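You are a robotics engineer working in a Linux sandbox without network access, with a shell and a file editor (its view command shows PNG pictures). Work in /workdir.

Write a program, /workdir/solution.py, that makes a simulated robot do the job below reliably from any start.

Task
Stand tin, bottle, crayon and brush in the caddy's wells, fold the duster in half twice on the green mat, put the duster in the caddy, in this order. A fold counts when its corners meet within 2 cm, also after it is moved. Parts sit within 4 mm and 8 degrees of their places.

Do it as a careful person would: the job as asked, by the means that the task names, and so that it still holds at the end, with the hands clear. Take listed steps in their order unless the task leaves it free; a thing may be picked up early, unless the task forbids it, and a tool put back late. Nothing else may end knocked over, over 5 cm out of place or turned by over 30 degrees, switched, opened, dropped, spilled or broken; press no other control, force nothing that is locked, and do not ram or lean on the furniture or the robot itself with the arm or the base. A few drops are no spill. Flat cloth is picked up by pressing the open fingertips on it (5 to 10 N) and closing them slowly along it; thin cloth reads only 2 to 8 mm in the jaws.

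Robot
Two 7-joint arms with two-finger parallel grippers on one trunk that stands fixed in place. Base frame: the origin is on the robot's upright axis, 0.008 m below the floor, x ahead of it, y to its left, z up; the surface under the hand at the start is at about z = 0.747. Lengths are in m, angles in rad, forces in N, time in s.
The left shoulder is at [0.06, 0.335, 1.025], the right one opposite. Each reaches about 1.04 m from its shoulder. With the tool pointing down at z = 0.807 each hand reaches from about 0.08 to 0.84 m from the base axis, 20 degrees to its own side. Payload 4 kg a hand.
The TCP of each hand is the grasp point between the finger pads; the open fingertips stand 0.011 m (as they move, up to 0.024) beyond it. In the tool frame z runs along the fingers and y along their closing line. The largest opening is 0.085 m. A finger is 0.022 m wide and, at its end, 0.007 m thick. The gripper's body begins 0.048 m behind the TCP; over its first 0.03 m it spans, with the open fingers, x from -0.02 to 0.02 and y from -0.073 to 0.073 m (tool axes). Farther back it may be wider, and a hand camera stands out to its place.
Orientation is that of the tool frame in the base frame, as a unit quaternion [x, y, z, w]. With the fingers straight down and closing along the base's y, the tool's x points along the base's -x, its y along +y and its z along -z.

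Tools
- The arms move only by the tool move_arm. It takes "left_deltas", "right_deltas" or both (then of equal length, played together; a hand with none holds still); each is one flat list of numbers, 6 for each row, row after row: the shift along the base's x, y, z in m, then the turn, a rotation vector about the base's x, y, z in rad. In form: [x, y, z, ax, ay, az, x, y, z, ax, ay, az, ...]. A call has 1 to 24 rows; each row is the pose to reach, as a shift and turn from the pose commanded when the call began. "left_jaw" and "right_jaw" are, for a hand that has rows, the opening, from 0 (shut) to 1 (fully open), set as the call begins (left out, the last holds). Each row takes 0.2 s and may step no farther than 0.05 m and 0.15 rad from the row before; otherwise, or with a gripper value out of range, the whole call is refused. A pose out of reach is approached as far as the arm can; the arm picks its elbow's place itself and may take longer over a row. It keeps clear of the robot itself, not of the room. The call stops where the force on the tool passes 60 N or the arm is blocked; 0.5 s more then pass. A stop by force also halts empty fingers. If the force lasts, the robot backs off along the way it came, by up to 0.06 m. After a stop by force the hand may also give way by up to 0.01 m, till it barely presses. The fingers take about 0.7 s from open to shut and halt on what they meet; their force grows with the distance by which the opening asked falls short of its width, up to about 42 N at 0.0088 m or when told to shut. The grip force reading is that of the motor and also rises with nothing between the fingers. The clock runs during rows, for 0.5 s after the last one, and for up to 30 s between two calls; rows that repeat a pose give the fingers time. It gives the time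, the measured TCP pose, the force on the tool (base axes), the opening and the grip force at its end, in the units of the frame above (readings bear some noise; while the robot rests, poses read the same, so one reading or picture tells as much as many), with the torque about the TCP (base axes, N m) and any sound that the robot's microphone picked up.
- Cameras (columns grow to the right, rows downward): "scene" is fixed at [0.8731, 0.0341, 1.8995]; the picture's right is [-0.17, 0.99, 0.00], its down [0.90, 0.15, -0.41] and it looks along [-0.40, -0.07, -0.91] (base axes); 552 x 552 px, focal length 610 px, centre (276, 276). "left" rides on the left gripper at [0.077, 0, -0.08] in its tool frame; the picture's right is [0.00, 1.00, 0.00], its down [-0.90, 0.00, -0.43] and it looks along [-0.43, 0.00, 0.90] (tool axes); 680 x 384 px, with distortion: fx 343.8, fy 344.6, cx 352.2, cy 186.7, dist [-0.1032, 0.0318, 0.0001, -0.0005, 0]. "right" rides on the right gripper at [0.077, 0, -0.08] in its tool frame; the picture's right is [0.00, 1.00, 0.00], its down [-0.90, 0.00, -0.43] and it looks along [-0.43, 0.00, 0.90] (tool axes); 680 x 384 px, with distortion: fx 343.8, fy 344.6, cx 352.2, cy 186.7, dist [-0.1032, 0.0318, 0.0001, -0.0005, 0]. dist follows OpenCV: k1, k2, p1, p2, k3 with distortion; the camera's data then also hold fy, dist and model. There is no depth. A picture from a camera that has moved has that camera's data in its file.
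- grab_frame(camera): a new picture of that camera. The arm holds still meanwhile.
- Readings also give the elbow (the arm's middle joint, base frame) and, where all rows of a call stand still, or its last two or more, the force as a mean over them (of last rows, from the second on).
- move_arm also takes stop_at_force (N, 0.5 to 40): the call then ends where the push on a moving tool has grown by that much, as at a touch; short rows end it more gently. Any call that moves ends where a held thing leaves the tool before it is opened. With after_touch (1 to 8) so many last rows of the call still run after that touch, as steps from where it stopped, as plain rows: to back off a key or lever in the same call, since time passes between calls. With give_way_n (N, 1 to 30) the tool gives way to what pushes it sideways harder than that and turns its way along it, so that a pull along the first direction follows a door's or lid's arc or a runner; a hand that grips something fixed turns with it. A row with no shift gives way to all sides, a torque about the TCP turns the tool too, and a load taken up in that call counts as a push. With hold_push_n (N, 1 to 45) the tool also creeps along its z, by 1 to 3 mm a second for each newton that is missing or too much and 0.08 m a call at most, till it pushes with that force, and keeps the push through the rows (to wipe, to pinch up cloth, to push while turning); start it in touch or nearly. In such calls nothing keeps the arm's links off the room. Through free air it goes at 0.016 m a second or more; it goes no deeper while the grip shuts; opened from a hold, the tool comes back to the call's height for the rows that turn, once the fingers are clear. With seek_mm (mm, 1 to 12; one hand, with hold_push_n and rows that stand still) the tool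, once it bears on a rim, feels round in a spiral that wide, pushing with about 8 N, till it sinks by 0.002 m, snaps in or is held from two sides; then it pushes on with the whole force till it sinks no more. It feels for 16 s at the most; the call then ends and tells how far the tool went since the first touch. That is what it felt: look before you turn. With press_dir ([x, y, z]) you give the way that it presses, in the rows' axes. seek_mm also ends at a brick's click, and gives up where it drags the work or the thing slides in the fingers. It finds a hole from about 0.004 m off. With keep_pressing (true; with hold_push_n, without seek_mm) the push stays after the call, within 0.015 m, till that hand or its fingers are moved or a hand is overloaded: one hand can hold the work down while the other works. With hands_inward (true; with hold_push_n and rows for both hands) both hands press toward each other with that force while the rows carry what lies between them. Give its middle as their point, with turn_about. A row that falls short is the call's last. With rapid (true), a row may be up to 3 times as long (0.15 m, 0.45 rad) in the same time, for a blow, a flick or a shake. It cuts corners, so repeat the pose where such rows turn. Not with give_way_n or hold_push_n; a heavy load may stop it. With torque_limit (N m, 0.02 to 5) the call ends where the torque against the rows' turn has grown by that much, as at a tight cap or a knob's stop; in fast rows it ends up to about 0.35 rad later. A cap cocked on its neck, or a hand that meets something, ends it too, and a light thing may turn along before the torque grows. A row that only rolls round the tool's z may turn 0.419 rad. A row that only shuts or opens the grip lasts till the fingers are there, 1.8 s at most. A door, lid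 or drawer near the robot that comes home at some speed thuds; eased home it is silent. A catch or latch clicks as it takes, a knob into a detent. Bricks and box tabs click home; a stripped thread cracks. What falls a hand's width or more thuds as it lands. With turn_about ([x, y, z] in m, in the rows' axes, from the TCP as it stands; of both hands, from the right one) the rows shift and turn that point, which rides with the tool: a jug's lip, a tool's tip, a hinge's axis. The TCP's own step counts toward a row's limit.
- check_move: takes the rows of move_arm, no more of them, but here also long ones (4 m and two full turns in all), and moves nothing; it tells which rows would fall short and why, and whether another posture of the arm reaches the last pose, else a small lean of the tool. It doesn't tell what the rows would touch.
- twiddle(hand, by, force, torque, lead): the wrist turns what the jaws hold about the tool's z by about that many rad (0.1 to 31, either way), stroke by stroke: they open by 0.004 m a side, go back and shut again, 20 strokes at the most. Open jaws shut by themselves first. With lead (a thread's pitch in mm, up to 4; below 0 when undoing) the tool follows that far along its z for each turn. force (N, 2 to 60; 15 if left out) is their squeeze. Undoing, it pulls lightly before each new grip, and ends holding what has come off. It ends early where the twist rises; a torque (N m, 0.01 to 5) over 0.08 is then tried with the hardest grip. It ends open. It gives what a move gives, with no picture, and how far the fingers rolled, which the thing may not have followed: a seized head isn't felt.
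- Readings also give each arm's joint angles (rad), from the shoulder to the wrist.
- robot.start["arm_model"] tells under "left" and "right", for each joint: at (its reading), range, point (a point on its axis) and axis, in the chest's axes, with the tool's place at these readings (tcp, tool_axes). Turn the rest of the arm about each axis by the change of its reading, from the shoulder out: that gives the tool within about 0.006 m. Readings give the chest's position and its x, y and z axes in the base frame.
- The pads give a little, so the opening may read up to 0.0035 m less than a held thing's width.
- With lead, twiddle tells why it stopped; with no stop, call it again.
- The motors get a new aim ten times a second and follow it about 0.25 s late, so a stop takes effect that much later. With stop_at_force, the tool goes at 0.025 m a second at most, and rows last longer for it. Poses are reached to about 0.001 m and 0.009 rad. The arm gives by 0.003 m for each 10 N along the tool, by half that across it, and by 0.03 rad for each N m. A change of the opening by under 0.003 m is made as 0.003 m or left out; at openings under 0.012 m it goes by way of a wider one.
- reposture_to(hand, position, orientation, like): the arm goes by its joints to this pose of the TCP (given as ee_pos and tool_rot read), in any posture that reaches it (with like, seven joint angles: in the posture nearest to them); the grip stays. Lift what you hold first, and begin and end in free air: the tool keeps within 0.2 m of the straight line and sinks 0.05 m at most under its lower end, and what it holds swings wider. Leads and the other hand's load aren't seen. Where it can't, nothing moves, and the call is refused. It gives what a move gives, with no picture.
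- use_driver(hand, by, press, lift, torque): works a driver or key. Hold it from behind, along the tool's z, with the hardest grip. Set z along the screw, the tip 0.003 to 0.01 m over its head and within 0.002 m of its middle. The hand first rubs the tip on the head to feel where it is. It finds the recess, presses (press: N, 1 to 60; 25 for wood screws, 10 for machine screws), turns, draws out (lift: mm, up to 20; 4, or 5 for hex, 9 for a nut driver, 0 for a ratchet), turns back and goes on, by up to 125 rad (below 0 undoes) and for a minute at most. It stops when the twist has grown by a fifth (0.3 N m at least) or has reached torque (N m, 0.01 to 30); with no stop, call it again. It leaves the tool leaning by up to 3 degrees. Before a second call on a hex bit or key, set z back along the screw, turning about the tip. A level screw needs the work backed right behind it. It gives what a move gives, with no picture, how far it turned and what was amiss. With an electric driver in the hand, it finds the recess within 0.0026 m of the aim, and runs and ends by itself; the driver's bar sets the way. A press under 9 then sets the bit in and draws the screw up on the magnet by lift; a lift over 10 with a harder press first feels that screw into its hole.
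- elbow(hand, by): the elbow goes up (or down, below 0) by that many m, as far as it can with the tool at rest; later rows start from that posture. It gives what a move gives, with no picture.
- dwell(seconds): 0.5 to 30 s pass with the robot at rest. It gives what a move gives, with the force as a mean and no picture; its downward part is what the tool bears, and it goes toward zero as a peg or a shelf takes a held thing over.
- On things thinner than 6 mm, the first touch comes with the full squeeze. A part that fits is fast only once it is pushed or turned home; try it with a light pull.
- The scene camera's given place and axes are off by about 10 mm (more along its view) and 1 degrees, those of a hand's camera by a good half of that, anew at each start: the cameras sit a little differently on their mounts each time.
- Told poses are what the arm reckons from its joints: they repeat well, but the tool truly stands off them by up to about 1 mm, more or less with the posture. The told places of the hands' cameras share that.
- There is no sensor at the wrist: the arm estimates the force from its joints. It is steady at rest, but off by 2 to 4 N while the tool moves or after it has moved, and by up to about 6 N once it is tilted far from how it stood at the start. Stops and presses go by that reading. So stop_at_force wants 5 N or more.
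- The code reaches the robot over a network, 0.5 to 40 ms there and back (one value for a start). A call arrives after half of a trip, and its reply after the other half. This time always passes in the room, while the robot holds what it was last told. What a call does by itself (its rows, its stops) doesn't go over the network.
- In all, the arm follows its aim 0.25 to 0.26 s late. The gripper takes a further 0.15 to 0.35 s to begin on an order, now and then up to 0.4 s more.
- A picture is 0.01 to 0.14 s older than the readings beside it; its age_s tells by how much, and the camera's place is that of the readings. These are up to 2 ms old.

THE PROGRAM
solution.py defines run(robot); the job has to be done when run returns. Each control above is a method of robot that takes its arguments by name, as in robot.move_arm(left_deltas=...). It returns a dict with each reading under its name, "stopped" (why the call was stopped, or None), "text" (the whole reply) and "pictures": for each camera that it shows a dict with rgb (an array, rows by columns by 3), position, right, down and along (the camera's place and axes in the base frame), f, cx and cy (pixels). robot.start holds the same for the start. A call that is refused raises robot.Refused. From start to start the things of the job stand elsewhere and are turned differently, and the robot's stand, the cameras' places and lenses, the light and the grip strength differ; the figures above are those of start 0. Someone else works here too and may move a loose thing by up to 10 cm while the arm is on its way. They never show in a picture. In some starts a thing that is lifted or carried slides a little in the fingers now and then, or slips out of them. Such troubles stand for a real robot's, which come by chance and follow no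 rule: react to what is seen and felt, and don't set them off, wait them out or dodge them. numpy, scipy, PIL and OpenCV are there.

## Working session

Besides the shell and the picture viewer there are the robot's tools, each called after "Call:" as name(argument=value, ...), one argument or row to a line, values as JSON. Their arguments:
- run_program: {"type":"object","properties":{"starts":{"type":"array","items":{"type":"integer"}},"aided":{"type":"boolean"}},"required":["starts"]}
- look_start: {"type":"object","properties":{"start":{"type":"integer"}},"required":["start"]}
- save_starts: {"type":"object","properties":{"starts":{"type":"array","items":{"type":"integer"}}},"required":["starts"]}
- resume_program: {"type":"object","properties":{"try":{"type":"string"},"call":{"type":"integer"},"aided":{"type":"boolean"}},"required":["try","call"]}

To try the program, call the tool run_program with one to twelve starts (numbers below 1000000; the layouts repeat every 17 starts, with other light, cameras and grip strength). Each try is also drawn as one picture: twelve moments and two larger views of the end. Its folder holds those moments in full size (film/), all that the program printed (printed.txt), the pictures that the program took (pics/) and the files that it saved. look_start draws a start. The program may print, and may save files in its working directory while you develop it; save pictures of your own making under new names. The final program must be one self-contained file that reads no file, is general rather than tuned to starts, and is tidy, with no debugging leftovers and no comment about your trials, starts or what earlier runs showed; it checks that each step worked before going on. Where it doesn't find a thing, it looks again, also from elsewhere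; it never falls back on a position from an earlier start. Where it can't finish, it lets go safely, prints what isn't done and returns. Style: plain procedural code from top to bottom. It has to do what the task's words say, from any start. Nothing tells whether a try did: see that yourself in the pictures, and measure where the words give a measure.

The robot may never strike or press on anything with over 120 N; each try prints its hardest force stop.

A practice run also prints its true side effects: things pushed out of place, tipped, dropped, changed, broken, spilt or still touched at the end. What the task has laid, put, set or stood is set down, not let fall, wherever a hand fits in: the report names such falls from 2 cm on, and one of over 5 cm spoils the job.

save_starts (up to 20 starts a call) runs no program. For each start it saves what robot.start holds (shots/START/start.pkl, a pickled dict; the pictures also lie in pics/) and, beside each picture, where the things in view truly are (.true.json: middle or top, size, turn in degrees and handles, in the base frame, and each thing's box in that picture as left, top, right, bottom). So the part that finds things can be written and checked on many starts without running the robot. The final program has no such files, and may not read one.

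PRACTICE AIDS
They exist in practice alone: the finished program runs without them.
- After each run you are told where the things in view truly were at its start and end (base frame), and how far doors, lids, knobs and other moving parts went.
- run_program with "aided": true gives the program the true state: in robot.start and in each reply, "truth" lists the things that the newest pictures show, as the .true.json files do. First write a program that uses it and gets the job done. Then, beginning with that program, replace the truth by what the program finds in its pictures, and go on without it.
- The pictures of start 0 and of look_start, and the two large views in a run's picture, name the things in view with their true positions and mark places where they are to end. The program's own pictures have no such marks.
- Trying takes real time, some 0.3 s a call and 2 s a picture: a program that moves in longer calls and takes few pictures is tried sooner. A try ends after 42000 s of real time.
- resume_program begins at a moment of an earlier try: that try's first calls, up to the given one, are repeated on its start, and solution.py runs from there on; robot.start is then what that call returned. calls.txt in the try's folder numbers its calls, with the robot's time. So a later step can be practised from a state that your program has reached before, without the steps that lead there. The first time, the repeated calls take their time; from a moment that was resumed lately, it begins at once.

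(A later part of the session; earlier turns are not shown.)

```bash
cd /workdir && cat dev/h_fold.py dev/z_run.py dev/x_dbg.py
```

```text
# ---------------------------------------------------------------- folding the duster

def bounds(sight, along):
    """The middle of the smallest rectangle round the outline, that of its axes which is nearest to `along`, and its size along and across that."""
    angle = np.radians(cv2.minAreaRect((1000 * sight["line"][:, :2]).astype(np.float32))[2])
    frame = [0, 0, bearing(along) + wrap(angle - bearing(along), np.pi / 2)]
    points = local(frame, sight["line"])
    return placed(frame, (points.min(0) + points.max(0)) / 2), heading(frame[2]), np.ptp(points, axis=0)[:2]


def fold_once(tips):
    """Lift the open duster by its middle line, so that its halves hang together, and lay them down as one.

    The crease comes toward the robot, and the right hand keeps hold of it. Gives the sight of it and the way the crease faces, or None."""
    centre = at_height(workplace([0.56, 0.19, 0], 0.075), 0)
    middles = (tips + np.roll(tips, 1, 0)) / 2
    k = np.argmax(local(S["work"], middles)[:, 1])
    line = middles[k] - middles[k - 2]
    along, crease = unit(line + np.cross(UP, middles[k - 1] - middles[k - 3])), -heading(bearing(centre + [0.2, 0, 0]))
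    spin = wrap(bearing(crease) - np.pi / 2 - bearing(along))
    ridges = {hand: (tips.mean(0) - SENSE[hand] * (line @ along / 2 - 0.035) * along, bearing(along)) for hand in HANDS}
    if not (take_cloth(ridges, spin, either_way=False) and lay_out(HANDS, spin, centre + 0.06 * crease, crease, SIDE / 2 - 0.02, comb=0.04, roll=0.45, over=0.01)):
        return None
    release(["left"], 0.045 * crease)
    travel("left", *overlook("left", centre), JAW)
    sight = read_duster([look("left")], centre, 0.36)
    if sight["area"] < 0.38 * SIDE ** 2:
        return None
    _, crease, size = bounds(sight, crease)
    print('FOLD1', size.round(3), 'area %.3f' % (sight["area"] / SIDE ** 2), gaps())  # DBG
    return (sight, crease) if np.hypot(2 * size[0] - SIDE, size[1] - SIDE) < 0.03 else None


def farthest(line, out):
    """The tip of an outline along `out`; where two layers end a little apart, the point between their tips."""
    return np.mean([line[np.argmax(line @ heading(bearing(out) + aside))] for aside in (-0.5, 0.5)], 0)


def corner_of(hand, near, first, second):
    """The outermost corner of the layers near this place along two directions, from the hand's camera; or None."""
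    line = read_duster([look(hand)], near, 0.08)["line"]
    if not len(line):
        return None
    line = line[np.linalg.norm(line - line[np.argmax(line @ (first + second))], axis=1) < 0.035]
    return at_height((line @ first).max() * first + (line @ second).max() * second, 0)


def corner_on_pad(hand, out):
    """How far the corner that lies on the finger toward `out` reaches up its pad, and beyond its middle; or None."""
    (place, axes), view = tool_pose(hand), look(hand)
    beyond, depth = [each.ravel() for each in np.meshgrid(np.arange(-0.004, 0.045, 0.0005), np.arange(0.004, 0.04, 0.0005))]
    pad = np.stack([beyond, np.full_like(depth, np.sign(axes[:, 1] @ out) * (opening(hand) / 2 - 0.002)), tip_reach(opening(hand)) - depth], 1)
    cloth = sample(colours(view)["cloth"], project(view, place + pad @ axes.T)) > 0.9
    k = np.argmax(np.where(cloth, beyond + depth, -1))
    return (depth[k], beyond[k]) if cloth.sum() > 100 else None


def scoop_pose(spot, along, out, height=0.002, width=JAW):
    """The tool pose that leans toward `out`, with its camera toward `along` and its lower fingertip at the spot."""
    axes = turn(SCOOP * np.cross(UP, out)) @ tool_axes(bearing(along))
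    return tip_pose(spot - width / 2 * np.cos(SCOOP) * out, height, axes, width)


def scoop_jaws(hand, spot, along, out, width):
    """Bring the jaws to this opening in steps, the lower finger staying at the spot."""
    for step in np.linspace(opening(hand), width, int(abs(width - opening(hand)) / 0.015) + 2)[1:]:
        if step > opening(hand):
            go(hand, *scoop_pose(spot, along, out, 0.004, step))
        set_jaw(hand, step, wait=2 if step else 4)
        go(hand, *scoop_pose(spot, along, out, 0.004, step))


def trace_crease(corner, along, out):
    """Let the crease run through the right hand's opened fingers up to this corner, and close on it there."""
    spot = corner - 0.016 * out - 0.018 * along
    held = at_height(fingertips("right"), 0)
    scoop_jaws("right", held, along, out, 0.028)
    if not go("right", *scoop_pose(spot - 0.05 * along, along, out, width=0.028), speed=0.06, wait=1):
        return False
    corner = corner_of("right", corner, along, out)
    if corner is None:
        return False
    spot += ((corner - spot) @ along - 0.018) * along
    go("right", *scoop_pose(spot, along, out, width=0.028), speed=0.04, wait=1)
    S['oc']('crease', "right")  # DBG
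    scoop_jaws("right", spot, along, out, 0.0)
    return holds_cloth("right", TWO_LAYERS)


def trace_hem(spot, corner, along, out):
    """Slip a finger of the left hand under the hem where it is raised, run it along to the corner, and close on both layers.

    Gives where the corner is in the fingers, as corner_on_pad does."""
    way_in = [scoop_pose(spot + step, along, out, height) for step, height in (
        (0.08 * out, 0.1), (0.06 * out, 0.02), (0.04 * out, 0.002), (0.0, 0.002), (0.025 * along, 0.002))]
    if not (travel("left", *way_in[0], JAW) and move(speed=0.07, wait=1, left=way_in[1:])):
        return None
    corner = corner_of("left", corner, along, out)
    if corner is None:
        return None
    spot = corner - 0.012 * along - 0.015 * out
    grip = go("left", *scoop_pose(spot, along, out), speed=0.04, wait=1) and corner_on_pad("left", out)
    S['oc']('traced %s' % mm(grip or 0), "left")  # DBG
    if grip:
        scoop_jaws("left", spot, along, out, 0.0)
    return grip if holds_cloth("left", TWO_LAYERS) else None


def fold_again(sight, crease):
    """Take the left end of the halved duster by its crease and its loose corners, and turn that half over onto the other.

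    Tells whether the hands held it all the way."""
    way = np.cross(UP, crease)
    closed, loose, target = [farthest(sight["line"], unit(out)) for out in (crease - way, -crease - way, way - crease)]
    oc = watcher(target, way)  # DBG
    S['oc'] = oc  # DBG

    def axes(hand, angle):
        if hand == "left":
            return turn((0.6 * np.cos(angle) + 0.15) * np.cross(way, UP)) @ tool_axes(bearing(-crease))
        return turn(0.65 * np.cross(UP, crease)) @ tool_axes(bearing(-way) - angle)

    def turn_over(marks):
        goals = {"left": target - (np.clip(grip[0], 0.012, 0.021) - 0.008) * way + grip[1] * crease, "right": target - 0.017 * way + (SIDE / 2 - 0.028) * crease}
        return move(speed=0.08, wait=1, **{hand: [
            reaching_pose(hand, starts[hand] + part * (goals[hand] - starts[hand]), height, axes(hand, angle))
            for part, height, angle in marks] for hand in HANDS}) and all(map(holds_cloth, HANDS))

    travel("left", *scoop_pose(closed - 0.14 * way - 0.08 * crease, -crease, -way, 0.15))
    if not trace_crease(closed, -way, crease):
        return False
    starts = {"right": fingertips("right") + 0.01 * way - 0.02 * crease}
    go("right", *reaching_pose("right", starts["right"], 0.065, axes("right", 0.3)), speed=0.05, wait=1)
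    grip = trace_hem(starts["right"] - 0.018 * crease, loose, -crease, -way)
    if not grip:
        return False
    oc('closed', 'left')  # DBG
    starts["left"] = fingertips("left")
    if not turn_over([(0.15, 0.045, 1.0), (0.35, 0.085, 1.4), (0.55, 0.095, 1.9), (0.75, 0.07, 2.4), (0.88, 0.04, 2.8)]):
        return False
    target = corner_of("left", target, way, -crease)
    oc('aim %s' % target, 'left')  # DBG
    if target is None or not turn_over([(1.0, 0.005, 3.14)]):
        return False
    oc('down', 'left')  # DBG
    set_jaw("right", 0.016)
    go("right", *reaching_pose("right", fingertips("right") + 0.02 * crease, 0.01, axes("right", 3.14), 0.016), speed=0.05)
    go("right", *reaching_pose("right", fingertips("right") + 0.03 * crease + 0.02 * way, 0.05, axes("right", 3.14), 0.016), speed=0.05)
    oc('right off', 'left')  # DBG
    park("right")
    shift("left", 0.003 * UP, width=0.014, wait=4)
    go("left", *reaching_pose("left", fingertips("left") + 0.012 * way, 0.04, axes("left", 3.14), 0.016), speed=0.05)
    oc('away', 'left')  # DBG
    return True


def slide_duster(middle, goal, spin):
    """Press the left hand's open fingertips on the folded duster's middle, and slide that to the goal, turning it by `spin`."""
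    width, yaw = 0.07, bearing((middle + goal) / 2 - SHOULDER["left"]) - spin / 2
    park("right")
    if travel("left", *tip_pose(middle, 0.03, tool_axes(yaw), width), width):
        go("left", *tip_pose(middle, 0.006, tool_axes(yaw), width), speed=0.05)
        move(wait=4, **PRESS, **standing(["left"]))
        move(speed=0.04, wait=1, **PRESS, left=[tip_pose(middle + part * (goal - middle), 0.003, tool_axes(yaw + part * spin), width)
                                                for part in np.linspace(0, 1, 2 + int(abs(spin) / 0.08))[1:]])
    shift("left", 0.045 * UP, speed=0.08)


def overhang_place(edge):
    """A place on the bench's edge that is clear of the caddy, and the way off the bench there that keeps the right wrist off the left arm."""
    rim = local(edge, placed(S["caddy"], outline(*CADDY_HALF, 0, 0, 0.01)[0]))
    place = placed(edge, [0, max(local(edge, [0.32, 0.13, 0])[1], rim[:, 1].max() + 0.145), 0])
    return place, -heading(edge[2] + 4 * max(place[1] - 0.19, 0))


def take_overhang(place, out):
    """Bring a finger of the right hand up under the corner that hangs over the bench's edge at this place, close on it and lift it.

    Tells whether all its layers came along."""
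    along, spot = np.cross(out, UP), place + 0.004 * out
    oc = watcher(place, out)  # DBG
    park("left")
    way_in = [scoop_pose(spot + away * out, along, out, height) for away, height in (
        (0.04, 0.13), (0.045, -0.005), (0.03, -0.03), (0.003, -0.038), (0.0, -0.02), (0.0, 0.002))]
    reposture("right", *scoop_pose(spot - 0.16 * out, along, out, 0.18))
    travel("right", *way_in[0], JAW)
    oc('over', 'right', 0.2)  # DBG
    move(speed=0.06, jaws={"right": JAW}, wait=1, right=way_in[1:4]); oc('under', 'right', 0.1); way_in = way_in[3:]  # DBG
    if not move(speed=0.06, jaws={"right": JAW}, wait=1, right=way_in[1:]):
        shift("right", 0.045 * out, speed=0.06)
        return False
    print('on pad', mm(corner_on_pad("right", out) or 0)); oc('up', 'right')  # DBG
    scoop_jaws("right", spot, along, out, 0.0)
    oc('shut', 'right')  # DBG
    if not (holds_cloth("right") and carry_cloth(["right"], [(spot - 0.025 * out, 0.045, 0.0, 0.5 * np.cross(UP, out))], speed=0.06, wait=1)):
        return False
    oc('lifted', 'right', 0.1)  # DBG
    return True


def lay_in_tray(out):
    """Hang the folded duster from the held corner, which points along `out`, and draw it into the tray over a corner of the rim.

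    Tells whether it lies there as it was folded."""
    hold, length, tray = at_height(fingertips("right"), 0), SIDE / np.sqrt(2) - 0.028, placed(S["caddy"], TRAY)
    direction = max((heading(S["caddy"][2] + quarter * np.pi / 4) for quarter in (1, 3)), key=lambda each: each @ out)
    lifts = [(hold - back * out, height, 0.0, roll * np.cross(UP, out)) for back, height, roll in (
        (0.01, 0.07, 0.4), (0.09, length, 0.1), (0.1, length + 0.1, 0.0))]
    spin = wrap(bearing(direction) - bearing(out))
    if not (carry_cloth(["right"], lifts, speed=0.08, wait=2) and lay_out(
            ["right"], spin, tray + 0.076 * direction, direction, length, roll=0.4, floor=TRAY_FLOOR + 0.002, over=0.08)):
        return False
    snap('right', fingertips('right'), 0.1); print('LAID', opening('right'), gaps())  # DBG
    release(["right"], 0.025 * direction)
    sight = see_duster(tray)
    size, reach = bounds(sight, direction)[2], np.abs(local(S["caddy"], sight["line"]) - TRAY)[:, :2].max()
    print('STOWED', size.round(3), 'area %.3f' % (sight["area"] / SIDE ** 2), gaps(), round(reach, 3), 'off', mm(local([*tray[:2], bearing(direction)], bounds(sight, direction)[0])), 'turn %.0f' % np.degrees(wrap(bearing(bounds(sight, direction)[1]) - S["caddy"][2], np.pi / 2)))  # DBG
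    print('   own', own(direction))  # DBG
    return np.abs(size - SIDE / 2).max() < 0.025 and reach < TRAY_HALF + 0.008


def stow_duster(sight, crease):
    """Slide the twice folded duster till its loose corners hang over the bench's edge, take it by them and lay it in the tray.

    Tells whether it lies there as it was folded."""
    middle, loose = sight["line"].mean(0), bearing(crease) + 0.75 * np.pi
    for _ in range(5):
        sight = see_duster(middle)
        middle, side, size = bounds(sight, heading(loose + np.pi / 4))
        edge, loose = find_bench_edge(sight["views"]), bearing(side) - np.pi / 4
        print('FOLD2', size.round(3), 'area %.3f' % (sight["area"] / SIDE ** 2), gaps(), own(heading(loose)), middle.round(3), round(loose, 3))  # DBG
        if edge is None or np.abs(size - SIDE / 2).max() > 0.018:
            return False
        place, out = overhang_place(edge)
        spin = wrap(bearing(out) - loose)
        goal = place + OVERHANG * out - turn(spin * UP) @ (farthest(sight["line"], heading(loose)) - middle)
        print('   goal', goal.round(3), round(spin, 3), edge.round(3), place.round(3))  # DBG
        if abs(spin) > 0.2 or np.linalg.norm(goal - middle) > 0.09:
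            slide_duster(middle, goal - 0.065 * out, spin)
            middle, loose = goal - 0.065 * out, loose + spin
            check_caddy([0, 0, CADDY_TOP])
            continue
        slide_duster(middle, goal, spin)
        if take_overhang(place, out):
            return lay_in_tray(out)
        slide_duster(goal, goal - 0.065 * out, 0.0)
    return False


def put_duster_away():
    """Spread the duster, fold it twice and stow it; where a step goes wrong, begin again with spreading it."""
    S["work"] = workplace([0.53, 0.12, 0], 0.07)
    print('CLOTH', S["work"].round(3))  # DBG
    for attempt in range(8):
        tips = spread_duster(np.vstack([S["heap"], at_height(S["work"], 0)]).mean(0), anew=attempt > 0)
        print('FLAT', S["now"]["time"])  # DBG
        halved = fold_once(tips)
        if halved and fold_again(*halved) and stow_duster(*halved):
            return
        print('REDO', S["now"]["time"], [opening(h) for h in HANDS]); peek()  # DBG
        put_down()
        if S["now"]["time"] > S.get('redo', 1e9): break  # DBG
    raise RuntimeError("the duster would not stay folded")


# ---------------------------------------------------------------- the job

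def give_up():
    """Lower what the hands still hold till it bears, and let go of it."""
    for hand in HANDS:
        if ONE_LAYER < opening(hand) < 0.06:
            shift(hand, min(S["table"] + 0.01 - fingertips(hand)[2], 0) * UP, stop_at_force=6)
            let_go(hand, opening(hand))


def run(robot):
    S.clear()
    S.update(robot=robot, now=robot.start, table=TABLE_GUESS, poses={}, gains={}, mount={camera: np.zeros(6) for camera in HANDS + ("scene",)})
    S.update(limit=1300, redo=1100, n=turn_number())  # DBG
    to_do = [f"stand the {name} in its well" for name in THINGS] + ["fold the duster twice and put it in the caddy"]
    try:
        learn_bench()
        for name in THINGS:
            stand_thing(name)
            to_do.pop(0)
        put_duster_away()
        to_do.pop(0)
        to_do += [f"stand the {name} in its well" for name in THINGS if not stands_in_well(name)]
    except (RuntimeError, robot.Refused) as trouble:
        print("Stopped:", trouble)
        give_up()
    except Exception:  # DBG
        import traceback; traceback.print_exc(file=LOG); traceback.print_exc()  # DBG
    for hand in HANDS:
        park(hand)
    for step in to_do:
        print("Not done:", step)
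    save()  # DBG


import pickle, time, sys
PICS = []
NAMES = {'tin': 'wax tin', 'bottle': 'oil bottle', 'crayon': 'filler crayon', 'brush': 'buffing brush'}
np.set_printoptions(suppress=True, linewidth=200)
def keep(view, reply):
    f = sys._getframe(2); tags = []
    while f is not None and len(tags) < 3: tags.append(f.f_code.co_name); f = f.f_back
    PICS.append(dict(view, truth=reply.get('truth'), tag='<'.join(tags), t=S['now']['time'], S={k: (dict(v) if isinstance(v, dict) else v) for k, v in S.items() if k not in ('robot', 'now', 'truth', 'oc')}))
    for t in reply.get('truth') or []:
        S.setdefault('truth', {})[t['name'] + ('' if 'centre' in t else ' top')] = t
def tr(name, key=None):
    t = S.get('truth', {}).get(NAMES.get(name, name))
    if t is None: return np.nan if key else ''
    return np.array(t[key]) if key else ' '.join(str(t[k]) for k in ('centre', 'yaw', 'tilt', 'own_corners', 'lies_open') if k in t)
def save():
    pickle.dump(PICS, open('pics.pkl', 'wb'))
def say(tag, h):
    n = S['now']
    extra = [l for l in n['text'].split('\n') if not l.startswith(('left_', 'right_', 'time', 'chest', 'left joints', 'right joints'))]
    print(tag, n['time'], h, n[h + '_ee_pos'], 'F', n[h + '_ft_force'], 'w', n[h + '_gripper_width'], 'gf', n[h + '_gripper_force'], 'q', np.round(n[h + '_joint angles'], 1).tolist(), [e[:150] for e in extra] or '')
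_print = print
LOG = open('log.txt', 'w')
def print(*a):
    _print('%3d' % len(PICS), *a, file=LOG, flush=True)

MOVES = open('moves.txt', 'w')
def trace(paths):
    n = S['now']
    for h in paths: _print(len(PICS), n['time'], h, n[h + '_ee_pos'], np.round(n[h + '_joint angles'], 1).tolist(), n[h + '_ft_force'], n[h + '_gripper_width'], file=MOVES, flush=True)

def ortho(views, centre, half, n=360):
    g = level_grid(centre, half, 2 * half / n, 0.001)[:n, :n][::-1, ::-1]
    num = den = 0
    for k, v in enumerate(views):
        px = project(v, g); w = (sample(unhidden(v), px) + 1e-3) * sample(np.ones(v['rgb'].shape[:2]), px) * (1 if k == 0 else 1e-2)
        num = num + sample(v['rgb'], px) * w[..., None]; den = den + w[..., None]
    a = np.ascontiguousarray((num / np.maximum(den, 1e-9)).astype(np.uint8))
    return a, lambda p: (int((centre[1] + half - p[1]) / (2 * half) * n - .5), int((centre[0] + half - p[0]) / (2 * half) * n - .5))
def sketch(s, centre, half):
    if half > .3 and len(s['line']): centre = (s['line'].max(0) + s['line'].min(0)) / 2; half = max(.13, np.ptp(s['line'], axis=0).max() / 2 + .03)
    a, px = ortho(s['views'], centre, half)
    for p in s['line'][::2]: cv2.circle(a, px(p), 0, (0, 255, 255))
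    for c in s['corners']: cv2.circle(a, px(c['tip']), 3, (255, 0, 0)); cv2.putText(a, '%d' % (100 * c['rating']), px(c['tip']), 0, .45, (255, 255, 255))
    oc = tr('duster', 'own_corners')
    if np.ndim(oc):
        for p in oc: cv2.drawMarker(a, px(p), (0, 0, 255), cv2.MARKER_CROSS, 7)
        for c in s['corners']:
            if c['rating'] > .08: print('      corner', c['tip'][:2].round(3), 'r %.2f' % c['rating'], np.round(c['info'], 1), np.round(c['lengths'], 2), 'd %.0f' % (1000 * np.linalg.norm(oc - c['tip'], axis=1).min()))
    print('  duster area %.4f' % s['area'], tr('duster'))
    cv2.putText(a, str(len(PICS)), (3, 14), 0, .5, (255, 255, 255))
    cv2.imwrite('d%03d.png' % len(PICS), a[..., ::-1])
def peek():
    a = look('scene')['rgb']; a = cv2.resize(a[60:500, 80:520], (360, 360), interpolation=cv2.INTER_AREA)
    print('  peek', [opening(h) for h in HANDS], tr('duster'))
    cv2.putText(a, str(len(PICS)), (3, 14), 0, .5, (255, 255, 255)); cv2.imwrite('d%03d.png' % len(PICS), a[..., ::-1])
def resume(robot):
    import glob
    d = min((pickle.load(open(f, 'rb')) for f in glob.glob('/workdir/dev/rp/*.pkl')), key=lambda d: abs(d['t'] - robot.start['time']) / 100 + np.linalg.norm(d['p'] - robot.start['left_ee_pos']))
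    S.clear(); S.update(d['S']); S.update(robot=robot, now=robot.start); S.setdefault('grip', {})
def snap(hand, p, half=0.06):
    v = look(hand); c = project(v, p); r = int(half * v['f'] / np.linalg.norm(p - v['position']))
    a = cv2.getRectSubPix(v['rgb'], (2 * r, 2 * r), (float(c[0]), float(c[1]))); a = cv2.resize(a, (360, 360), interpolation=cv2.INTER_CUBIC)
    cv2.putText(a, str(len(PICS)), (3, 14), 0, .5, (255, 255, 255)); cv2.imwrite('d%03d.png' % len(PICS), a[..., ::-1])
def gaps():
    c = tr('duster', 'own_corners')
    if not np.ndim(c): return ''
    return 'gaps %s z %s' % ([int(1000 * np.linalg.norm(c[i] - c[j])) for i, j in ((0, 1), (2, 3), (1, 2), (3, 0), (0, 2), (1, 3))], (1000 * (c[:, 2] - S['table'])).round())
def mm(a): return np.round(1000 * np.array(a)).astype(int)
def peek():
    v = look('scene'); p = tr('duster', 'centre'); c = project(v, p); r = int(0.22 * v['f'] / np.linalg.norm(p - v['position']))
    a = cv2.getRectSubPix(v['rgb'], (2 * r, 2 * r), (float(c[0]), float(c[1]))); a = cv2.resize(a, (360, 360), interpolation=cv2.INTER_CUBIC)
    print('  peek', [opening(h) for h in HANDS], gaps())
    cv2.putText(a, str(len(PICS)), (3, 14), 0, .5, (255, 255, 255)); cv2.imwrite('d%03d.png' % len(PICS), a[..., ::-1])
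def own(out):
    c = tr('duster', 'own_corners')
    return mm(local([*c.mean(0)[:2], bearing(out)], c)).tolist() if np.ndim(c) else ''
def turn_number():
    import os
    k = len(os.listdir('/workdir/dev/count')); open('/workdir/dev/count/%d' % k, 'w'); return k
def watcher(origin, way):
    frame = [*origin[:2], bearing(way)]
    def oc(tag, hand='scene', half=0.07):
        peek() if hand == 'scene' else snap(hand, fingertips(hand), half)
        c = tr('duster', 'own_corners')
        print('  ', tag, mm(local(frame, c)).tolist() if np.ndim(c) else '', [opening(h) for h in HANDS])
    return oc
def kinks():
    c = tr('duster', 'own_corners')
    if not np.ndim(c): return ''
    d = c[0] - c.mean(0)
    r = min((least_squares(lambda p: (p[:2] + SIDE / 2 ** .5 * np.array([heading(p[2] + sg * k * np.pi / 2)[:2] for k in range(4)]) - c[:, :2]).ravel(), np.r_[c.mean(0)[:2], bearing(d)], loss='cauchy', f_scale=.005) for sg in (1, -1)), key=lambda r: r.cost)
    return ' '.join('%d/%d' % (1000 * e, 1000 * z) for e, z in zip(np.linalg.norm(r.fun.reshape(4, 2), axis=1), c[:, 2] - S['table']))
def peek():
    v = look('scene'); p = tr('duster', 'centre'); p = p if np.ndim(p) else at_height(S['work'], 0); c = project(v, p); r = int(0.25 * v['f'] / np.linalg.norm(p - v['position']))
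    a = cv2.getRectSubPix(v['rgb'], (2 * r, 2 * r), (float(c[0]), float(c[1]))); a = cv2.resize(a, (360, 360), interpolation=cv2.INTER_CUBIC)
    print('  peek', [opening(h) for h in HANDS], gaps())
    cv2.putText(a, str(len(PICS)), (3, 14), 0, .5, (255, 255, 255)); cv2.imwrite('d%03d.png' % len(PICS), a[..., ::-1])
def show(tag, p):
    v = PICS[-1]; a = v['rgb'].copy(); c = tr('duster', 'own_corners')
    if np.ndim(c):
        for q in project(v, c): cv2.drawMarker(a, (int(q[0]), int(q[1])), (0, 0, 255), cv2.MARKER_CROSS, 7)
    if p is not None: cv2.circle(a, tuple(int(x) for x in project(v, p)), 4, (255, 0, 0))
    print('  ', tag, None if p is None else mm(p - S['table'] * UP), '' if p is None or not np.ndim(c) else 'err %s next %d' % (mm(p - c[np.argmin(c[:, 2])]), 1000 * np.diff(np.sort(c[:, 2]))[0]), [opening(h) for h in HANDS])
    a = np.ascontiguousarray(a[:360, 172:532][::(1 if v['down'][2] < 0.5 else -1), ::(1 if v['down'][2] < 0.5 else -1)]); cv2.putText(a, '%d %s' % (len(PICS), tag), (3, 14), 0, .5, (255, 255, 255)); cv2.imwrite('d%03d.png' % len(PICS), a[..., ::-1])
VARS = [dict(pitch=0.75, depth=0.02, gape=0.03, off=0.05), dict(pitch=0.4, depth=0.015, gape=0.04, off=0.05), dict(pitch=0.75, depth=0.01, gape=0.04, off=0.05)]
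def fan():
    r = fingertips('right'); v = look('right')
    a = np.ascontiguousarray(v['rgb'][:360, 172:532]); c = tr('duster', 'own_corners')
    if np.ndim(c):
        for q in project(v, c): cv2.drawMarker(a, (int(q[0]) - 172, int(q[1])), (0, 0, 255), cv2.MARKER_CROSS, 7)
        print('FAN', mm(local([*r[:2], wrist_yaw("right") - np.pi / 2], c)).tolist())
    cv2.putText(a, str(len(PICS)), (3, 14), 0, .5, (255, 255, 255)); cv2.imwrite('d%03d.png' % len(PICS), a[..., ::-1])
    return True
```

```bash
cd /workdir && cat dev/c_things.py dev/e_sight.py dev/f_cloth.py
```

```text
# ---------------------------------------------------------------- finding the four things

def facing(thing, eye, points):
    """Which of these points on the thing it doesn't itself hide from the eye (all in its own axes)."""
    heights, radii, _ = zip(*thing["profile"])
    path = points[:, None] + unit(eye - points)[:, None] * np.arange(0.0015, 0.06, 0.002)[:, None]
    out = np.linalg.norm(np.maximum(np.abs(path[..., :2]) - thing["core"], 0), axis=-1)
    inside = (out < np.interp(path[..., 2], heights, radii) - 0.0002) & (path[..., 2] > 0.0002) & (path[..., 2] < heights[-1] - 0.0002)
    return ~inside.any(1) & (points[:, 2] >= thing.get("sunk", 0.0))


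def shape(thing):
    """The thing's rings, one for each profile row, and points spread over its coloured bands."""
    if "rings" not in thing:
        rows = thing["profile"]
        thing["rings"] = [outline(*thing["core"], radius, height, 0.003) for height, radius, _ in rows]
        thing["paint"] = {}
        for (z0, r0, colour), (z1, r1, _) in zip(rows, rows[1:]):
            for part in (0.3, 0.7):
                thing["paint"].setdefault(colour, []).extend(outline(*thing["core"], r0 + part * (r1 - r0), z0 + part * (z1 - z0), 0.006)[0])
        for part in (0.35, 0.75):
            for end in (0, -1):
                thing["paint"].setdefault(rows[end][2], []).extend(thing["rings"][end][0][::2] * [part, part, 1])
        thing["paint"] = {colour: np.array(points) for colour, points in thing["paint"].items()}
    return thing["rings"], thing["paint"]


def body(thing, pose):
    """Points all over the thing in this pose (foot, axes)."""
    return pose[0] + np.vstack([ring[::3] for ring, _ in shape(thing)[0]]) @ pose[1].T


def middle_of(thing, pose):
    return pose[0] + pose[1][:, 2] * thing["profile"][-1][0] / 2


def thing_edges(thing, eye, up):
    """Points and tangents of the edges that show from the eye, all in the thing's own axes; low bare metal mirrors the mat."""
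    rows, rings = thing["profile"], shape(thing)[0]
    points, tangents = [], []
    for i, (ring, along) in enumerate(rings):
        outside = np.cross(along, UP)
        sides = [-UP if j < 0 else UP if j == len(rows) - 1 else
                 outside * (rows[j + 1][0] - rows[j][0]) - UP * (rows[j + 1][1] - rows[j][1]) for j in (i - 1, i)]
        below, above = [((eye - ring) * side).sum(1) > 0 for side in sides]
        shows = (below | above) if i in (0, len(rows) - 1) or rows[i][2] != rows[i - 1][2] else (below != above)
        points += list(ring[shows])
        tangents += list(along[shows])
    for (z0, r0, _), (z1, r1, _) in zip(rows, rows[1:]):
        cosine = (r0 + (r1 - r0) / (z1 - z0) * (eye[2] - z0)) / np.hypot(*eye[:2])
        if abs(cosine) < 0.9 and not any(thing["core"]):
            for angle in bearing(eye) + np.arccos(cosine) * np.array([-1, 1]):
                low, high = r0 * heading(angle) + z0 * UP, r1 * heading(angle) + z1 * UP
                for part in np.arange(0.0015, z1 - z0, 0.003) / (z1 - z0):
                    points.append(low + part * (high - low))
                    tangents.append(unit(high - low))
    points, tangents = np.array(points), np.array(tangents)
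    keep = facing(thing, eye, points)
    if rows[-1][2] == "metal":
        keep &= (points[:, 2] >= rows[1][0]) & (points[:, 2] <= rows[2][0]) | (points @ up > up[2] * rows[-1][0] / 2 + 0.008)
    return points[keep], tangents[keep]


def contrast_image(view):
    if "lab" not in view:
        view["lab"] = cv2.cvtColor(view["rgb"].astype(np.float32) / 255, cv2.COLOR_RGB2Lab)
    return view["lab"]


def likeness(view, thing, feet, axes):
    """How much the picture looks like the thing with its foot at each of these nearby places, and how much of it is in view."""
    middle = feet.mean(0)
    eye = (camera_pose(view)[0] - middle) @ axes
    centre = axes[:, 2] * thing["profile"][-1][0] / 2
    shifts = (project(view, feet + centre) - project(view, middle + centre))[:, None]
    points, tangents = thing_edges(thing, eye, axes[2])
    pixels, normals = picture_normals(view, middle + points[::2] @ axes.T, tangents[::2] @ axes.T)
    across = normals * max(2.0, 0.002 * view["f"] / np.linalg.norm(eye))
    seen = sample(unhidden(view), pixels + shifts)
    steps = np.linalg.norm(sample(contrast_image(view), pixels + shifts + across) - sample(contrast_image(view), pixels + shifts - across), axis=-1)
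    score = ((np.minimum(steps / 22, 1) * seen).sum(1) / np.maximum(seen.sum(1), 5)) ** 2
    rim = project(view, middle + points @ axes.T)
    for colour, points in shape(thing)[1].items():
        pixels = project(view, middle + points @ axes.T)
        mirrors_mat = (colour == "metal") & (points @ axes[2] < (points @ axes[2]).max() - 0.0015)
        pixels = pixels[facing(thing, eye, points) & ~mirrors_mat & (np.linalg.norm(pixels[:, None] - rim, axis=-1).min(1) > 1.6)]
        if len(pixels) > 2:
            pixels = pixels + shifts
            hits = sample(colours(view)[colour] * unhidden(view), pixels).sum(1)
            score = score * (0.1 + 0.9 * (hits + 1) / (sample(unhidden(view), pixels).sum(1) + 2)) ** 0.6
    return score, seen.mean(1)


def fit_thing(view, thing, pose, loose, frame=np.eye(3), reaches=(7, 4, 2.5, 2.5)):
    """Fit a pose (foot, axes) to the thing's edges; `loose` is how far it may shift along and turn about the frame's axes.

    Gives the pose and the share of the edges in view that were found."""
    centre = middle_of(thing, pose)

    def moved(values):
        spin = turn(frame @ (values * loose)[3:])
        return centre + frame @ (values * loose)[:3] + spin @ (pose[0] - centre), spin @ pose[1]

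    def misfit(values):
        foot, axes = moved(values)
        return np.r_[((project(view, foot + points[good] @ axes.T) - found[good]) * normals[good]).sum(1), np.tile(values, 4) * 0.3]

    values = np.zeros(6)
    for reach in reaches:
        foot, axes = moved(values)
        points, tangents = thing_edges(thing, (camera_pose(view)[0] - foot) @ axes, axes[2])
        pixels, normals = picture_normals(view, foot + points @ axes.T, tangents @ axes.T)
        found, size = find_edges(contrast_image(view), pixels, normals, reach)
        seen = sample(unhidden(view), pixels) > 0.99
        good = seen & (size > 4)
        if good.sum() < 10:
            return pose, 0.0
        values = least_squares(misfit, values, loss="cauchy", f_scale=reach / 4, max_nfev=15).x
    return moved(values), (np.abs(misfit(values)[:good.sum()]) < 1.5).sum() / max(seen.sum(), len(points) / 3)


def attitudes(thing, fallen):
    """The ways in which the thing can stand, or else rest after a fall, with the height of its foot's middle."""
    upright = [turn([0, 0, yaw]) for yaw in (np.arange(10) * np.pi / 10 if any(thing["core"]) else [0])]
    lying = [turn([0, 0, yaw]) @ turn([np.pi / 2, 0, 0]) for yaw in np.arange(20) * np.pi / 10]
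    choices = lying + [axes @ turn([np.pi, 0, 0]) for axes in upright if thing["profile"][-1][0] < 0.04] if fallen else upright
    return [(axes, -body(thing, (np.zeros(3), axes))[:, 2].min()) for axes in choices]


def ground(points):
    """The height over the mat of what a thing would rest on at these places."""
    inner = local(S["caddy"], points)
    on_caddy = (np.abs(inner[..., :2]) < CADDY_HALF).all(-1)
    return np.where((np.abs((inner - TRAY)[..., :2]) < TRAY_HALF).all(-1), TRAY_FLOOR, on_caddy * CADDY_TOP)


def search_thing(views, thing, centres, fallen=False):
    """The likeliest poses of the thing within 4 cm of these places, best first, as (score, pose)."""
    found = []
    for centre in centres:
        showing = [view for view in views if sample(unhidden(view), project(view, level_grid(centre, 0.041, 0.04, 0.02))).max() > 0]
        for axes, height in attitudes(thing, fallen) if showing else []:
            middles = level_grid(centre, 0.041, 0.0035, height).reshape(-1, 3)
            feet = middles + ground(middles)[:, None] * UP - middle_of(thing, (0, axes)) * [1, 1, 0]
            scores, seen = np.array([likeness(view, thing, feet, axes) for view in showing]).transpose(1, 0, 2)
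            score = (scores * seen ** 3).sum(0) / np.maximum((seen ** 3).sum(0), 0.7)
            score *= (np.abs(local(S["mat"], feet)[:, :2]) < MAT_HALF + 0.005).all(1)
            found.append((score.max(), (feet[score.argmax()], axes)))
    return sorted(found, key=lambda each: -each[0])


def mat_places():
    """Places that cover the part of the mat which the arms reach."""
    return placed(S["mat"], [[x, y, 0] for x in np.arange(-0.30, 0.2, 0.08) for y in np.arange(-0.4, 0.41, 0.08)])


def rate_thing(view, thing, pose):
    """The pose fitted where the thing rests, and how well it then agrees with the picture (0 to 1)."""
    fits = []
    for tilt, weight in ((0.0, 1.0), (0.04, 0.75)):
        fitted, share = fit_thing(view, thing, pose, np.array([0.01, 0.01, 0, tilt, tilt, 0.3]))
        fits.append((weight * share ** 3 * likeness(view, thing, fitted[0][None], fitted[1])[0][0] ** 0.5, fitted))
        if not 0.06 < fits[0][0] < 0.5:
            break
    return max(fits, key=lambda fit: fit[0] * (fit[1][1][:, 2] @ pose[1][:, 2] > np.cos(0.15)))


def propped(thing, pose, slope):
    """A lying pose with the thing's top raised by this angle, as where it rests on a rim."""
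    middle, spin = middle_of(thing, pose), turn(slope * np.cross(pose[1][:, 2], UP))
    return middle + spin @ (pose[0] - middle), spin @ pose[1]


def spot_thing(view, thing, near):
    """The pose of the thing where it stands, lies or leans near this place in a close picture, or None."""
    fits = [(0.2, None)]
    for fallen in (False, True):
        if max(fit[0] for fit in fits) < 0.6:
            poses = [pose for _, pose in search_thing([view], thing, [near], fallen)[:4]]
            fits += [rate_thing(view, thing, pose) for pose in poses]
    if max(fit[0] for fit in fits) <= 0.2:
        fits += [rate_thing(view, thing, propped(thing, pose, slope)) for pose in poses[:2] for slope in (-0.38, -0.25, -0.13, 0.13, 0.25, 0.38)]
    print('   spot', np.round([f[0] for f in fits[1:]], 2), (max(fits, key=lambda fit: fit[0])[1] or [np.zeros(1)])[0].round(3))  # DBG
    return max(fits, key=lambda fit: fit[0])[1]


def likely_places(views, thing, fallen):
    """Where on the mat the thing seems to be in these pictures, likeliest first."""
    rated = [max((rate_thing(view, thing, pose) for view in views), key=lambda fit: fit[0]) + (score,)
             for score, pose in search_thing(views, thing, mat_places(), fallen)[:10] if score > 0.05]
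    poses = []
    for _, pose, _ in sorted(rated, key=lambda each: -each[0] * each[2] ** 0.5):
        if all(np.linalg.norm(middle_of(thing, pose) - middle_of(thing, other)) > 0.03 for other in poses):
            poses.append(pose)
    return poses[:3]


# ---------------------------------------------------------------- seeing the duster

def workplace(near, margin):
    """The frame of a square as large as the duster that lies close to this place, clear of the caddy and of the mat's edges."""
    rim = local(S["mat"], placed(S["caddy"], outline(*CADDY_HALF, 0, 0, 0.01)[0]))
    ahead, aside, _ = local(S["mat"], near)
    ahead = max(ahead, -MAT_HALF[0] + 0.055 + SIDE / 2)
    aside = min(aside, MAT_HALF[1] - margin - SIDE / 2)
    aside = np.clip(aside, rim[:, 1].max() + 0.06 + SIDE / 2, MAT_HALF[1] - 0.04 - SIDE / 2)
    return np.r_[placed(S["mat"], [ahead, aside, 0])[:2], S["mat"][2]]


def duster_outline(views, centre, half):
    """The duster's outline as points 2 mm apart, anticlockwise, and for each whether the mat shows beside it."""
    grid = level_grid(centre, half, 0.001, 0.001)
    cloth, seen = True, False
    for view in views:
        pixels = project(view, grid)
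        shows = sample(unhidden(view), pixels) > 0.99
        cloth, seen = cloth & ((sample(colours(view)["cloth"], pixels) > 0.6) | ~shows), seen | shows
    seen &= (np.abs(local(S["mat"], grid)[..., :2]) < MAT_HALF - 0.004).all(-1) | (ground(grid) > 0)
    patch = largest_patch(cv2.morphologyEx((cloth & seen).astype(np.uint8), cv2.MORPH_OPEN, np.ones((3, 3))))
    if patch.sum() < 800:
        return np.zeros((0, 3)), np.zeros(0, bool)
    column, row = max(cv2.findContours(patch.astype(np.uint8), cv2.RETR_EXTERNAL, cv2.CHAIN_APPROX_NONE)[0], key=len)[:, 0].T
    line = ndimage.gaussian_filter1d(grid[row, column], 1.5, axis=0, mode="wrap")
    run = np.cumsum(np.linalg.norm(line - np.roll(line, 1, 0), axis=1))
    picks = np.searchsorted(run, np.arange(0, run[-1], 0.002))
    return line[picks], cv2.erode(seen.astype(np.uint8), np.ones((5, 5)), borderValue=0)[row, column][picks] > 0


def fit_line(points):
    """A point on the line through these points, its direction along them and how far they stray from it."""
    middle = points.mean(0)
    along = np.linalg.svd(points - middle, full_matrices=False)[2][0]
    along = along * np.sign(along @ (points[-1] - points[0]))
    return middle, along, np.cross(points - middle, along)[:, 2].std()


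def find_corners(views, line, clear):
    """The pointed places of an outline, each with its tip, its two sides and how much it looks like a flat corner (0 to 1)."""
    if len(line) < 50:
        return []
    back, ahead = unit(np.roll(line, 12, 0) - line), unit(np.roll(line, -12, 0) - line)
    angles = np.arctan2(np.cross(ahead, back)[:, 2], (ahead * back).sum(1)) % (2 * np.pi)
    corners = []
    for i in np.flatnonzero((angles < 2.45) & (angles == ndimage.minimum_filter1d(angles, 21, mode="wrap")) & clear):
        arms = [np.take(line, i + way * np.arange(3, min(160, len(line) // 2)), axis=0, mode="wrap") for way in (1, -1)]
        (first, along, stray), (second, other, other_stray) = [fit_line(arm[:17]) for arm in arms]
        angle = np.arctan2(np.cross(along, other)[2], along @ other)
        tip = first + along * np.cross(second - first, other)[2] / max(np.sin(angle), 0.1)
        blunt = np.linalg.norm(tip - line[i])
        tip = tip if blunt < 0.008 else line[i]
        lengths = [next((0.002 * n for n in range(10, len(arm), 3) if fit_line(arm[:n])[2] > 0.0007 + 0.000012 * n), 0.002 * len(arm)) for arm in arms]
        wedge = tip + np.array([a * along + b * other for a in np.arange(0.005, 0.055, 0.0025) for b in np.arange(0.005, 0.06 - a, 0.0025)])
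        shades = [sample(cv2.GaussianBlur(contrast_image(view), (0, 0), 1.0), project(view, wedge)) for view in views
                  if sample(unhidden(view), project(view, wedge)).min() > 0.99]
        uneven = np.mean([np.linalg.norm(shade.std(0)) for shade in shades]) if shades else 3.0
        height = max(end_height(views, tip, -unit(3 * a + b)) for a, b in ((along, other), (other, along)))
        doubt = np.sum(np.square([(angle - np.pi / 2) / 0.15, max(stray, other_stray) / 0.0012, blunt / 0.008, uneven / 4, height / 0.007]))
        corners.append(dict(tip=tip, index=i, sides=(along, other), lengths=lengths, angle=angle, inward=unit(along + other), rating=1 / (1 + doubt),
                            pointed=1.05 < angle < 1.85 and blunt < 0.006))
        corners[-1]["info"] = (np.degrees(angle), 1000 * max(stray, other_stray), 1000 * blunt, uneven, 1000 * height)  # DBG
    return corners


def end_height(views, end, out):
    """How high the duster stands where it ends along `out`, from how differently the two cameras see that end."""
    grid = level_grid(end, 0.04, 0.0005, 0.001)
    reaches, slopes = [], []
    for view in views:
        camera = camera_pose(view)[0]
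        patch = largest_patch(sample(colours(view)["cloth"], project(view, grid)) > 0.6)
        reaches.append((grid[patch] @ out).max(initial=end @ out))
        slopes.append((end - camera) @ out / (camera[2] - S["table"]))
    return (reaches[0] - reaches[-1]) * (slopes[0] - slopes[-1]) / max((slopes[0] - slopes[-1]) ** 2, 0.1)


def read_duster(views, centre, half):
    line, clear = duster_outline(views, centre, half)
    area = np.cross(line, np.roll(line, -1, 0))[:, 2].sum() / 2
    sight = dict(views=views, line=line, clear=clear, area=area, corners=find_corners(views, line, clear))
    sketch(sight, centre, half)  # DBG
    return sight


def overlook(hand, centre):
    """The pose from which the hand's camera looks down on this place from the hand's own side."""
    yaw = S["work"][2] - SENSE[hand] * np.pi / 2
    place = at_height(centre, 0.35) + 0.14 * heading(yaw)
    return place, reaching(hand, place, tool_axes(yaw))


def see_duster(centre):
    """Look down on the duster from both sides, with both hands empty."""
    for _ in range(3):
        centre = placed(S["mat"], np.clip(local(S["mat"], centre), [-0.28, -0.36, 0], [0.08, 0.36, 0]))
        travel_both({hand: overlook(hand, centre) for hand in HANDS}, JAW)
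        sight = read_duster([look(hand) for hand in HANDS], centre, 0.36)
        if sight["area"] > 0.008 and np.linalg.norm((sight["line"].mean(0) - centre)[:2]) < 0.13:
            S["heap"] = np.zeros((0, 3))
            return sight
        if sight["area"] <= 0.008:
            note_duster(survey("left"))
        centre = (sight["line"] if sight["area"] > 0.008 else np.vstack([S["heap"], centre])).mean(0)
    raise RuntimeError("the duster was not found")


# ---------------------------------------------------------------- handling cloth

def tip_pose(spot, height, axes, width=0.0):
    """The tool pose whose fingertips are over the spot, their lowest edge at this height."""
    dip = np.abs(axes[2, :2]) @ [0.011, 0.007 + width / 2]
    return at_height(spot, height + dip) - tip_reach(width) * axes[:, 2], axes


def reaching_pose(hand, spot, height, axes, width=0.0):
    """As tip_pose, the tool leaning as far as the arm needs."""
    leaned = [outward(hand, spot, lean) @ axes for lean in sorted(np.arange(-10, 20) * 0.05, key=abs)]
    poses = [tip_pose(spot, height, each, width) for each in leaned]
    nearest = poses[-1] if arm_angles(hand, *poses[0])[0] < 0.47 else poses[0]
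    return next((pose for pose in poses if in_reach(hand, *pose) and in_reach(hand, pose[0] + 0.03 * UP, pose[1])), nearest)


def standing(hands, by=0.0):
    return {hand: [(tool_pose(hand)[0] + by, tool_pose(hand)[1])] for hand in hands}


def hands_for(first, second):
    """The hands that reach these two places without crossing."""
    return HANDS if bearing(first + [0.2, 0, 0]) > bearing(second + [0.2, 0, 0]) else HANDS[::-1]


def level_pose(hand, spot, height, yaw):
    """A tool pose with this yaw that has both fingertips equally high over the spot, or None."""
    poses = [tip_pose(spot, height, tool_axes(yaw, lean)) for lean in sorted(np.arange(-12, 13) * 0.05, key=abs)]
    return next((pose for pose in poses if in_reach(hand, *pose) and in_reach(hand, pose[0] + 0.04 * UP, pose[1])), None)


def pinch_axes(hand, spot, ridge, spin=0.0, either_way=True):
    """Tool axes that pinch a ridge with this bearing at the spot, with wrist room to turn it by `spin`; or None."""
    points, choices = obstacles(None), []
    for yaw in [ridge, ridge + np.pi][:1 + either_way]:
        twist = wrap(yaw - bearing(spot - SHOULDER[hand]))
        twist = max(abs(twist), abs(twist + spin))
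        pose = level_pose(hand, spot, 0.0, yaw)
        if pose and clearance(*pose, PINCH + 0.012, points) > 0.003:
            choices.append((0.1 * twist + 3 * max(twist - 2.2, 0) + 0.2 * SENSE[hand] * pose[1][1, 0], pose[1]))
    return min(choices, key=lambda choice: choice[0], default=(0, None))[1]


def fingertips(hand):
    place, axes = tool_pose(hand)
    return place + tip_reach(0) * axes[:, 2]


def holds_cloth(hand, least=ONE_LAYER):
    return least < opening(hand) < 0.02


def pinch(grips):
    """Press the open fingertips down at each hand's (spot, axes), close them along the cloth and lift a little.

    A hand that comes up empty tries again with a wider opening. Tells whether all hold the cloth."""
    empty = grips
    for width in PINCH + 0.006 * np.arange(3):
        for height, speed in ((0.03, 0.15), (0.0045, 0.05)):
            if not move(speed=speed, jaws=dict.fromkeys(empty, width),
                        **{hand: [tip_pose(spot, height + 2 * ground(spot), axes, width)] for hand, (spot, axes) in empty.items()}):
                return False
        places = {hand: tool_pose(hand)[0] for hand in empty}
        for step in [width] + list(np.arange(width - 0.008, 0.012, -0.008)) + [0.0]:
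            move(wait=5 if step in (width, 0.0) else 1, jaws=dict.fromkeys(empty, step), **dict(PRESS, hold_push_n=10),
                 **{hand: [(np.r_[places[hand][:2], tool_pose(hand)[0][2]], grips[hand][1])] for hand in empty})
        move(speed=0.05, wait=1, **standing(empty, 0.018 * UP))
        print('   pinched', mm(width), {hand: (grips[hand][0][:2].round(3).tolist(), opening(hand)) for hand in empty})  # DBG
        empty = {hand: grip for hand, grip in grips.items() if not holds_cloth(hand, TWO_LAYERS)}
        if not empty:
            return True
    return False


def release(hands, stroke=np.zeros(3)):
    """Open the fingers a little, stroke the ridge that they held down along `stroke`, and lift them off the cloth."""
    move(jaws=dict.fromkeys(hands, 0.016), wait=4, **standing(hands, 0.003 * UP))
    move(speed=0.08, **{hand: [reaching_pose(hand, fingertips(hand) + part * stroke, height, tool_pose(hand)[1], 0.016)
                               for part, height in ((0.3, 0.008), (1, 0.008), (1, 0.05))] for hand in hands})


def unpinch(hands):
    """Open the fingers and draw them out of the cloth."""
    move(wait=4, jaws={hand: max(opening(hand), 0.024) for hand in hands}, **standing(hands, 0.004 * UP))
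    move(speed=0.08, **{hand: [(place + 0.035 * UP - 0.06 * axes[:, 2] * [1, 1, 0], axes)] for hand in hands for place, axes in [tool_pose(hand)]})


def take_cloth(ridges, spin, either_way=True):
    """Pinch up a ridge at each hand's (spot, bearing), with wrist room to turn it by `spin`. Tells whether the hands hold it."""
    grips = {hand: (spot, pinch_axes(hand, spot, ridge, spin, either_way)) for hand, (spot, ridge) in ridges.items()}
    if any(axes is None for _, axes in grips.values()):
        print('   no axes', ridges)  # DBG
        return False
    poses = {hand: reaching_pose(hand, spot, 0.11, axes) for hand, (spot, axes) in grips.items()}
    if len(poses) > 1:
        travel_both(poses, PINCH)
    for hand, pose in poses.items():
        if not is_at(hand, *pose) and not travel(hand, *pose, PINCH):
            return False
        if abs(S["now"][hand + "_joint angles"][2] - 0.1) > 0.25:
            reposture(hand, *pose)
    return pinch(grips)


def carry_cloth(hands, steps, **options):
    """Carry the held cloth through steps of (middle of the grips, height, turn from now, swing). Tells whether the hands held."""
    middle = np.mean([fingertips(hand) for hand in hands], 0)
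    paths = {hand: [] for hand in hands}
    for hand in hands:
        for centre, height, spin, swing in steps:
            arm = turn(spin * UP) @ (fingertips(hand) - middle) * [1, 1, 0]
            out = bearing(centre + arm - SHOULDER[hand])
            axes = turn(swing * np.ones(3)) @ tool_axes(np.clip(wrist_yaw(hand) + spin, out - 2.75, out + 2.75))
            paths[hand].append(reaching_pose(hand, centre + arm, height, axes))
    return move(**paths, **options) and all(map(holds_cloth, hands))


def hang_up(hands, spin, place, height):
    """Lift the pinched cloth to this height over the place, turning it by `spin`. Tells whether the hands held."""
    middle = np.mean([fingertips(hand) for hand in hands], 0)
    steps = [(middle + part * (place - middle), min(height, 0.32 + 0.34 * part), part * spin, 0.0) for part in np.linspace(0, 1, 5)]
    if sys._getframe(2).f_code.co_name == 'lay_in_tray': return carry_cloth(hands, steps, speed=0.14, wait=4) and fan()  # DBG
    return carry_cloth(hands, steps, speed=0.14, wait=4)


def lay_out(hands, spin, end, direction, length, comb=0.0, roll=0.0, floor=0.0, over=0.0):
    """Lift the pinched cloth `over` higher than it needs to hang free, turn it by `spin`, and draw it down along `direction`.

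    It hangs by `length`; its lower edge first trails for `comb`, which closes the layers. The middle of the grips comes down
    at `end`, with the fingertips pointing back by `roll`. Tells whether they held."""
    drops = [(end - back * direction, floor + height, 0.0, rolled * roll * np.cross(UP, direction)) for back, height, rolled in (
        (length + comb + 0.05, length + 0.025, 0), (length + comb + 0.042, length + 0.003, 0), (length + comb + 0.03, length - 0.005, 0),
        (length + 0.025, length - 0.009, 0), (length, length - 0.02, 0), (length / 2, length / 2, 0.5), (0.015, 0.025, 0.9), (0, 0.01, 1))]
    return hang_up(hands, spin, drops[0][0], drops[0][1] + over) and carry_cloth(hands, drops, speed=0.08, wait=1)


def touch_pose(hand, spot, height):
    """The tool pose that has the shut fingertips at this height over the spot, with the camera on the hand's own side."""
    return reaching_pose(hand, spot, height, tool_axes(S["work"][2] - SENSE[hand] * np.pi / 2))


def drag(ways):
    """Press the shut fingertips on the cloth and draw it over the mat; `ways` has a start and an end for each hand."""
    starts = {hand: [touch_pose(hand, way[0], height) for height in (0.05, 0.02, 0.01, 0.004)] for hand, way in ways.items()}
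    if move(speed=0.15, jaws=dict.fromkeys(ways, 0.0), **starts):
        move(wait=3, **PRESS, **standing(ways))
        move(speed=0.06, **PRESS, **{hand: [touch_pose(hand, way[1], 0.0015)] for hand, way in ways.items()})
    move(speed=0.12, **standing(ways, 0.045 * UP))
```

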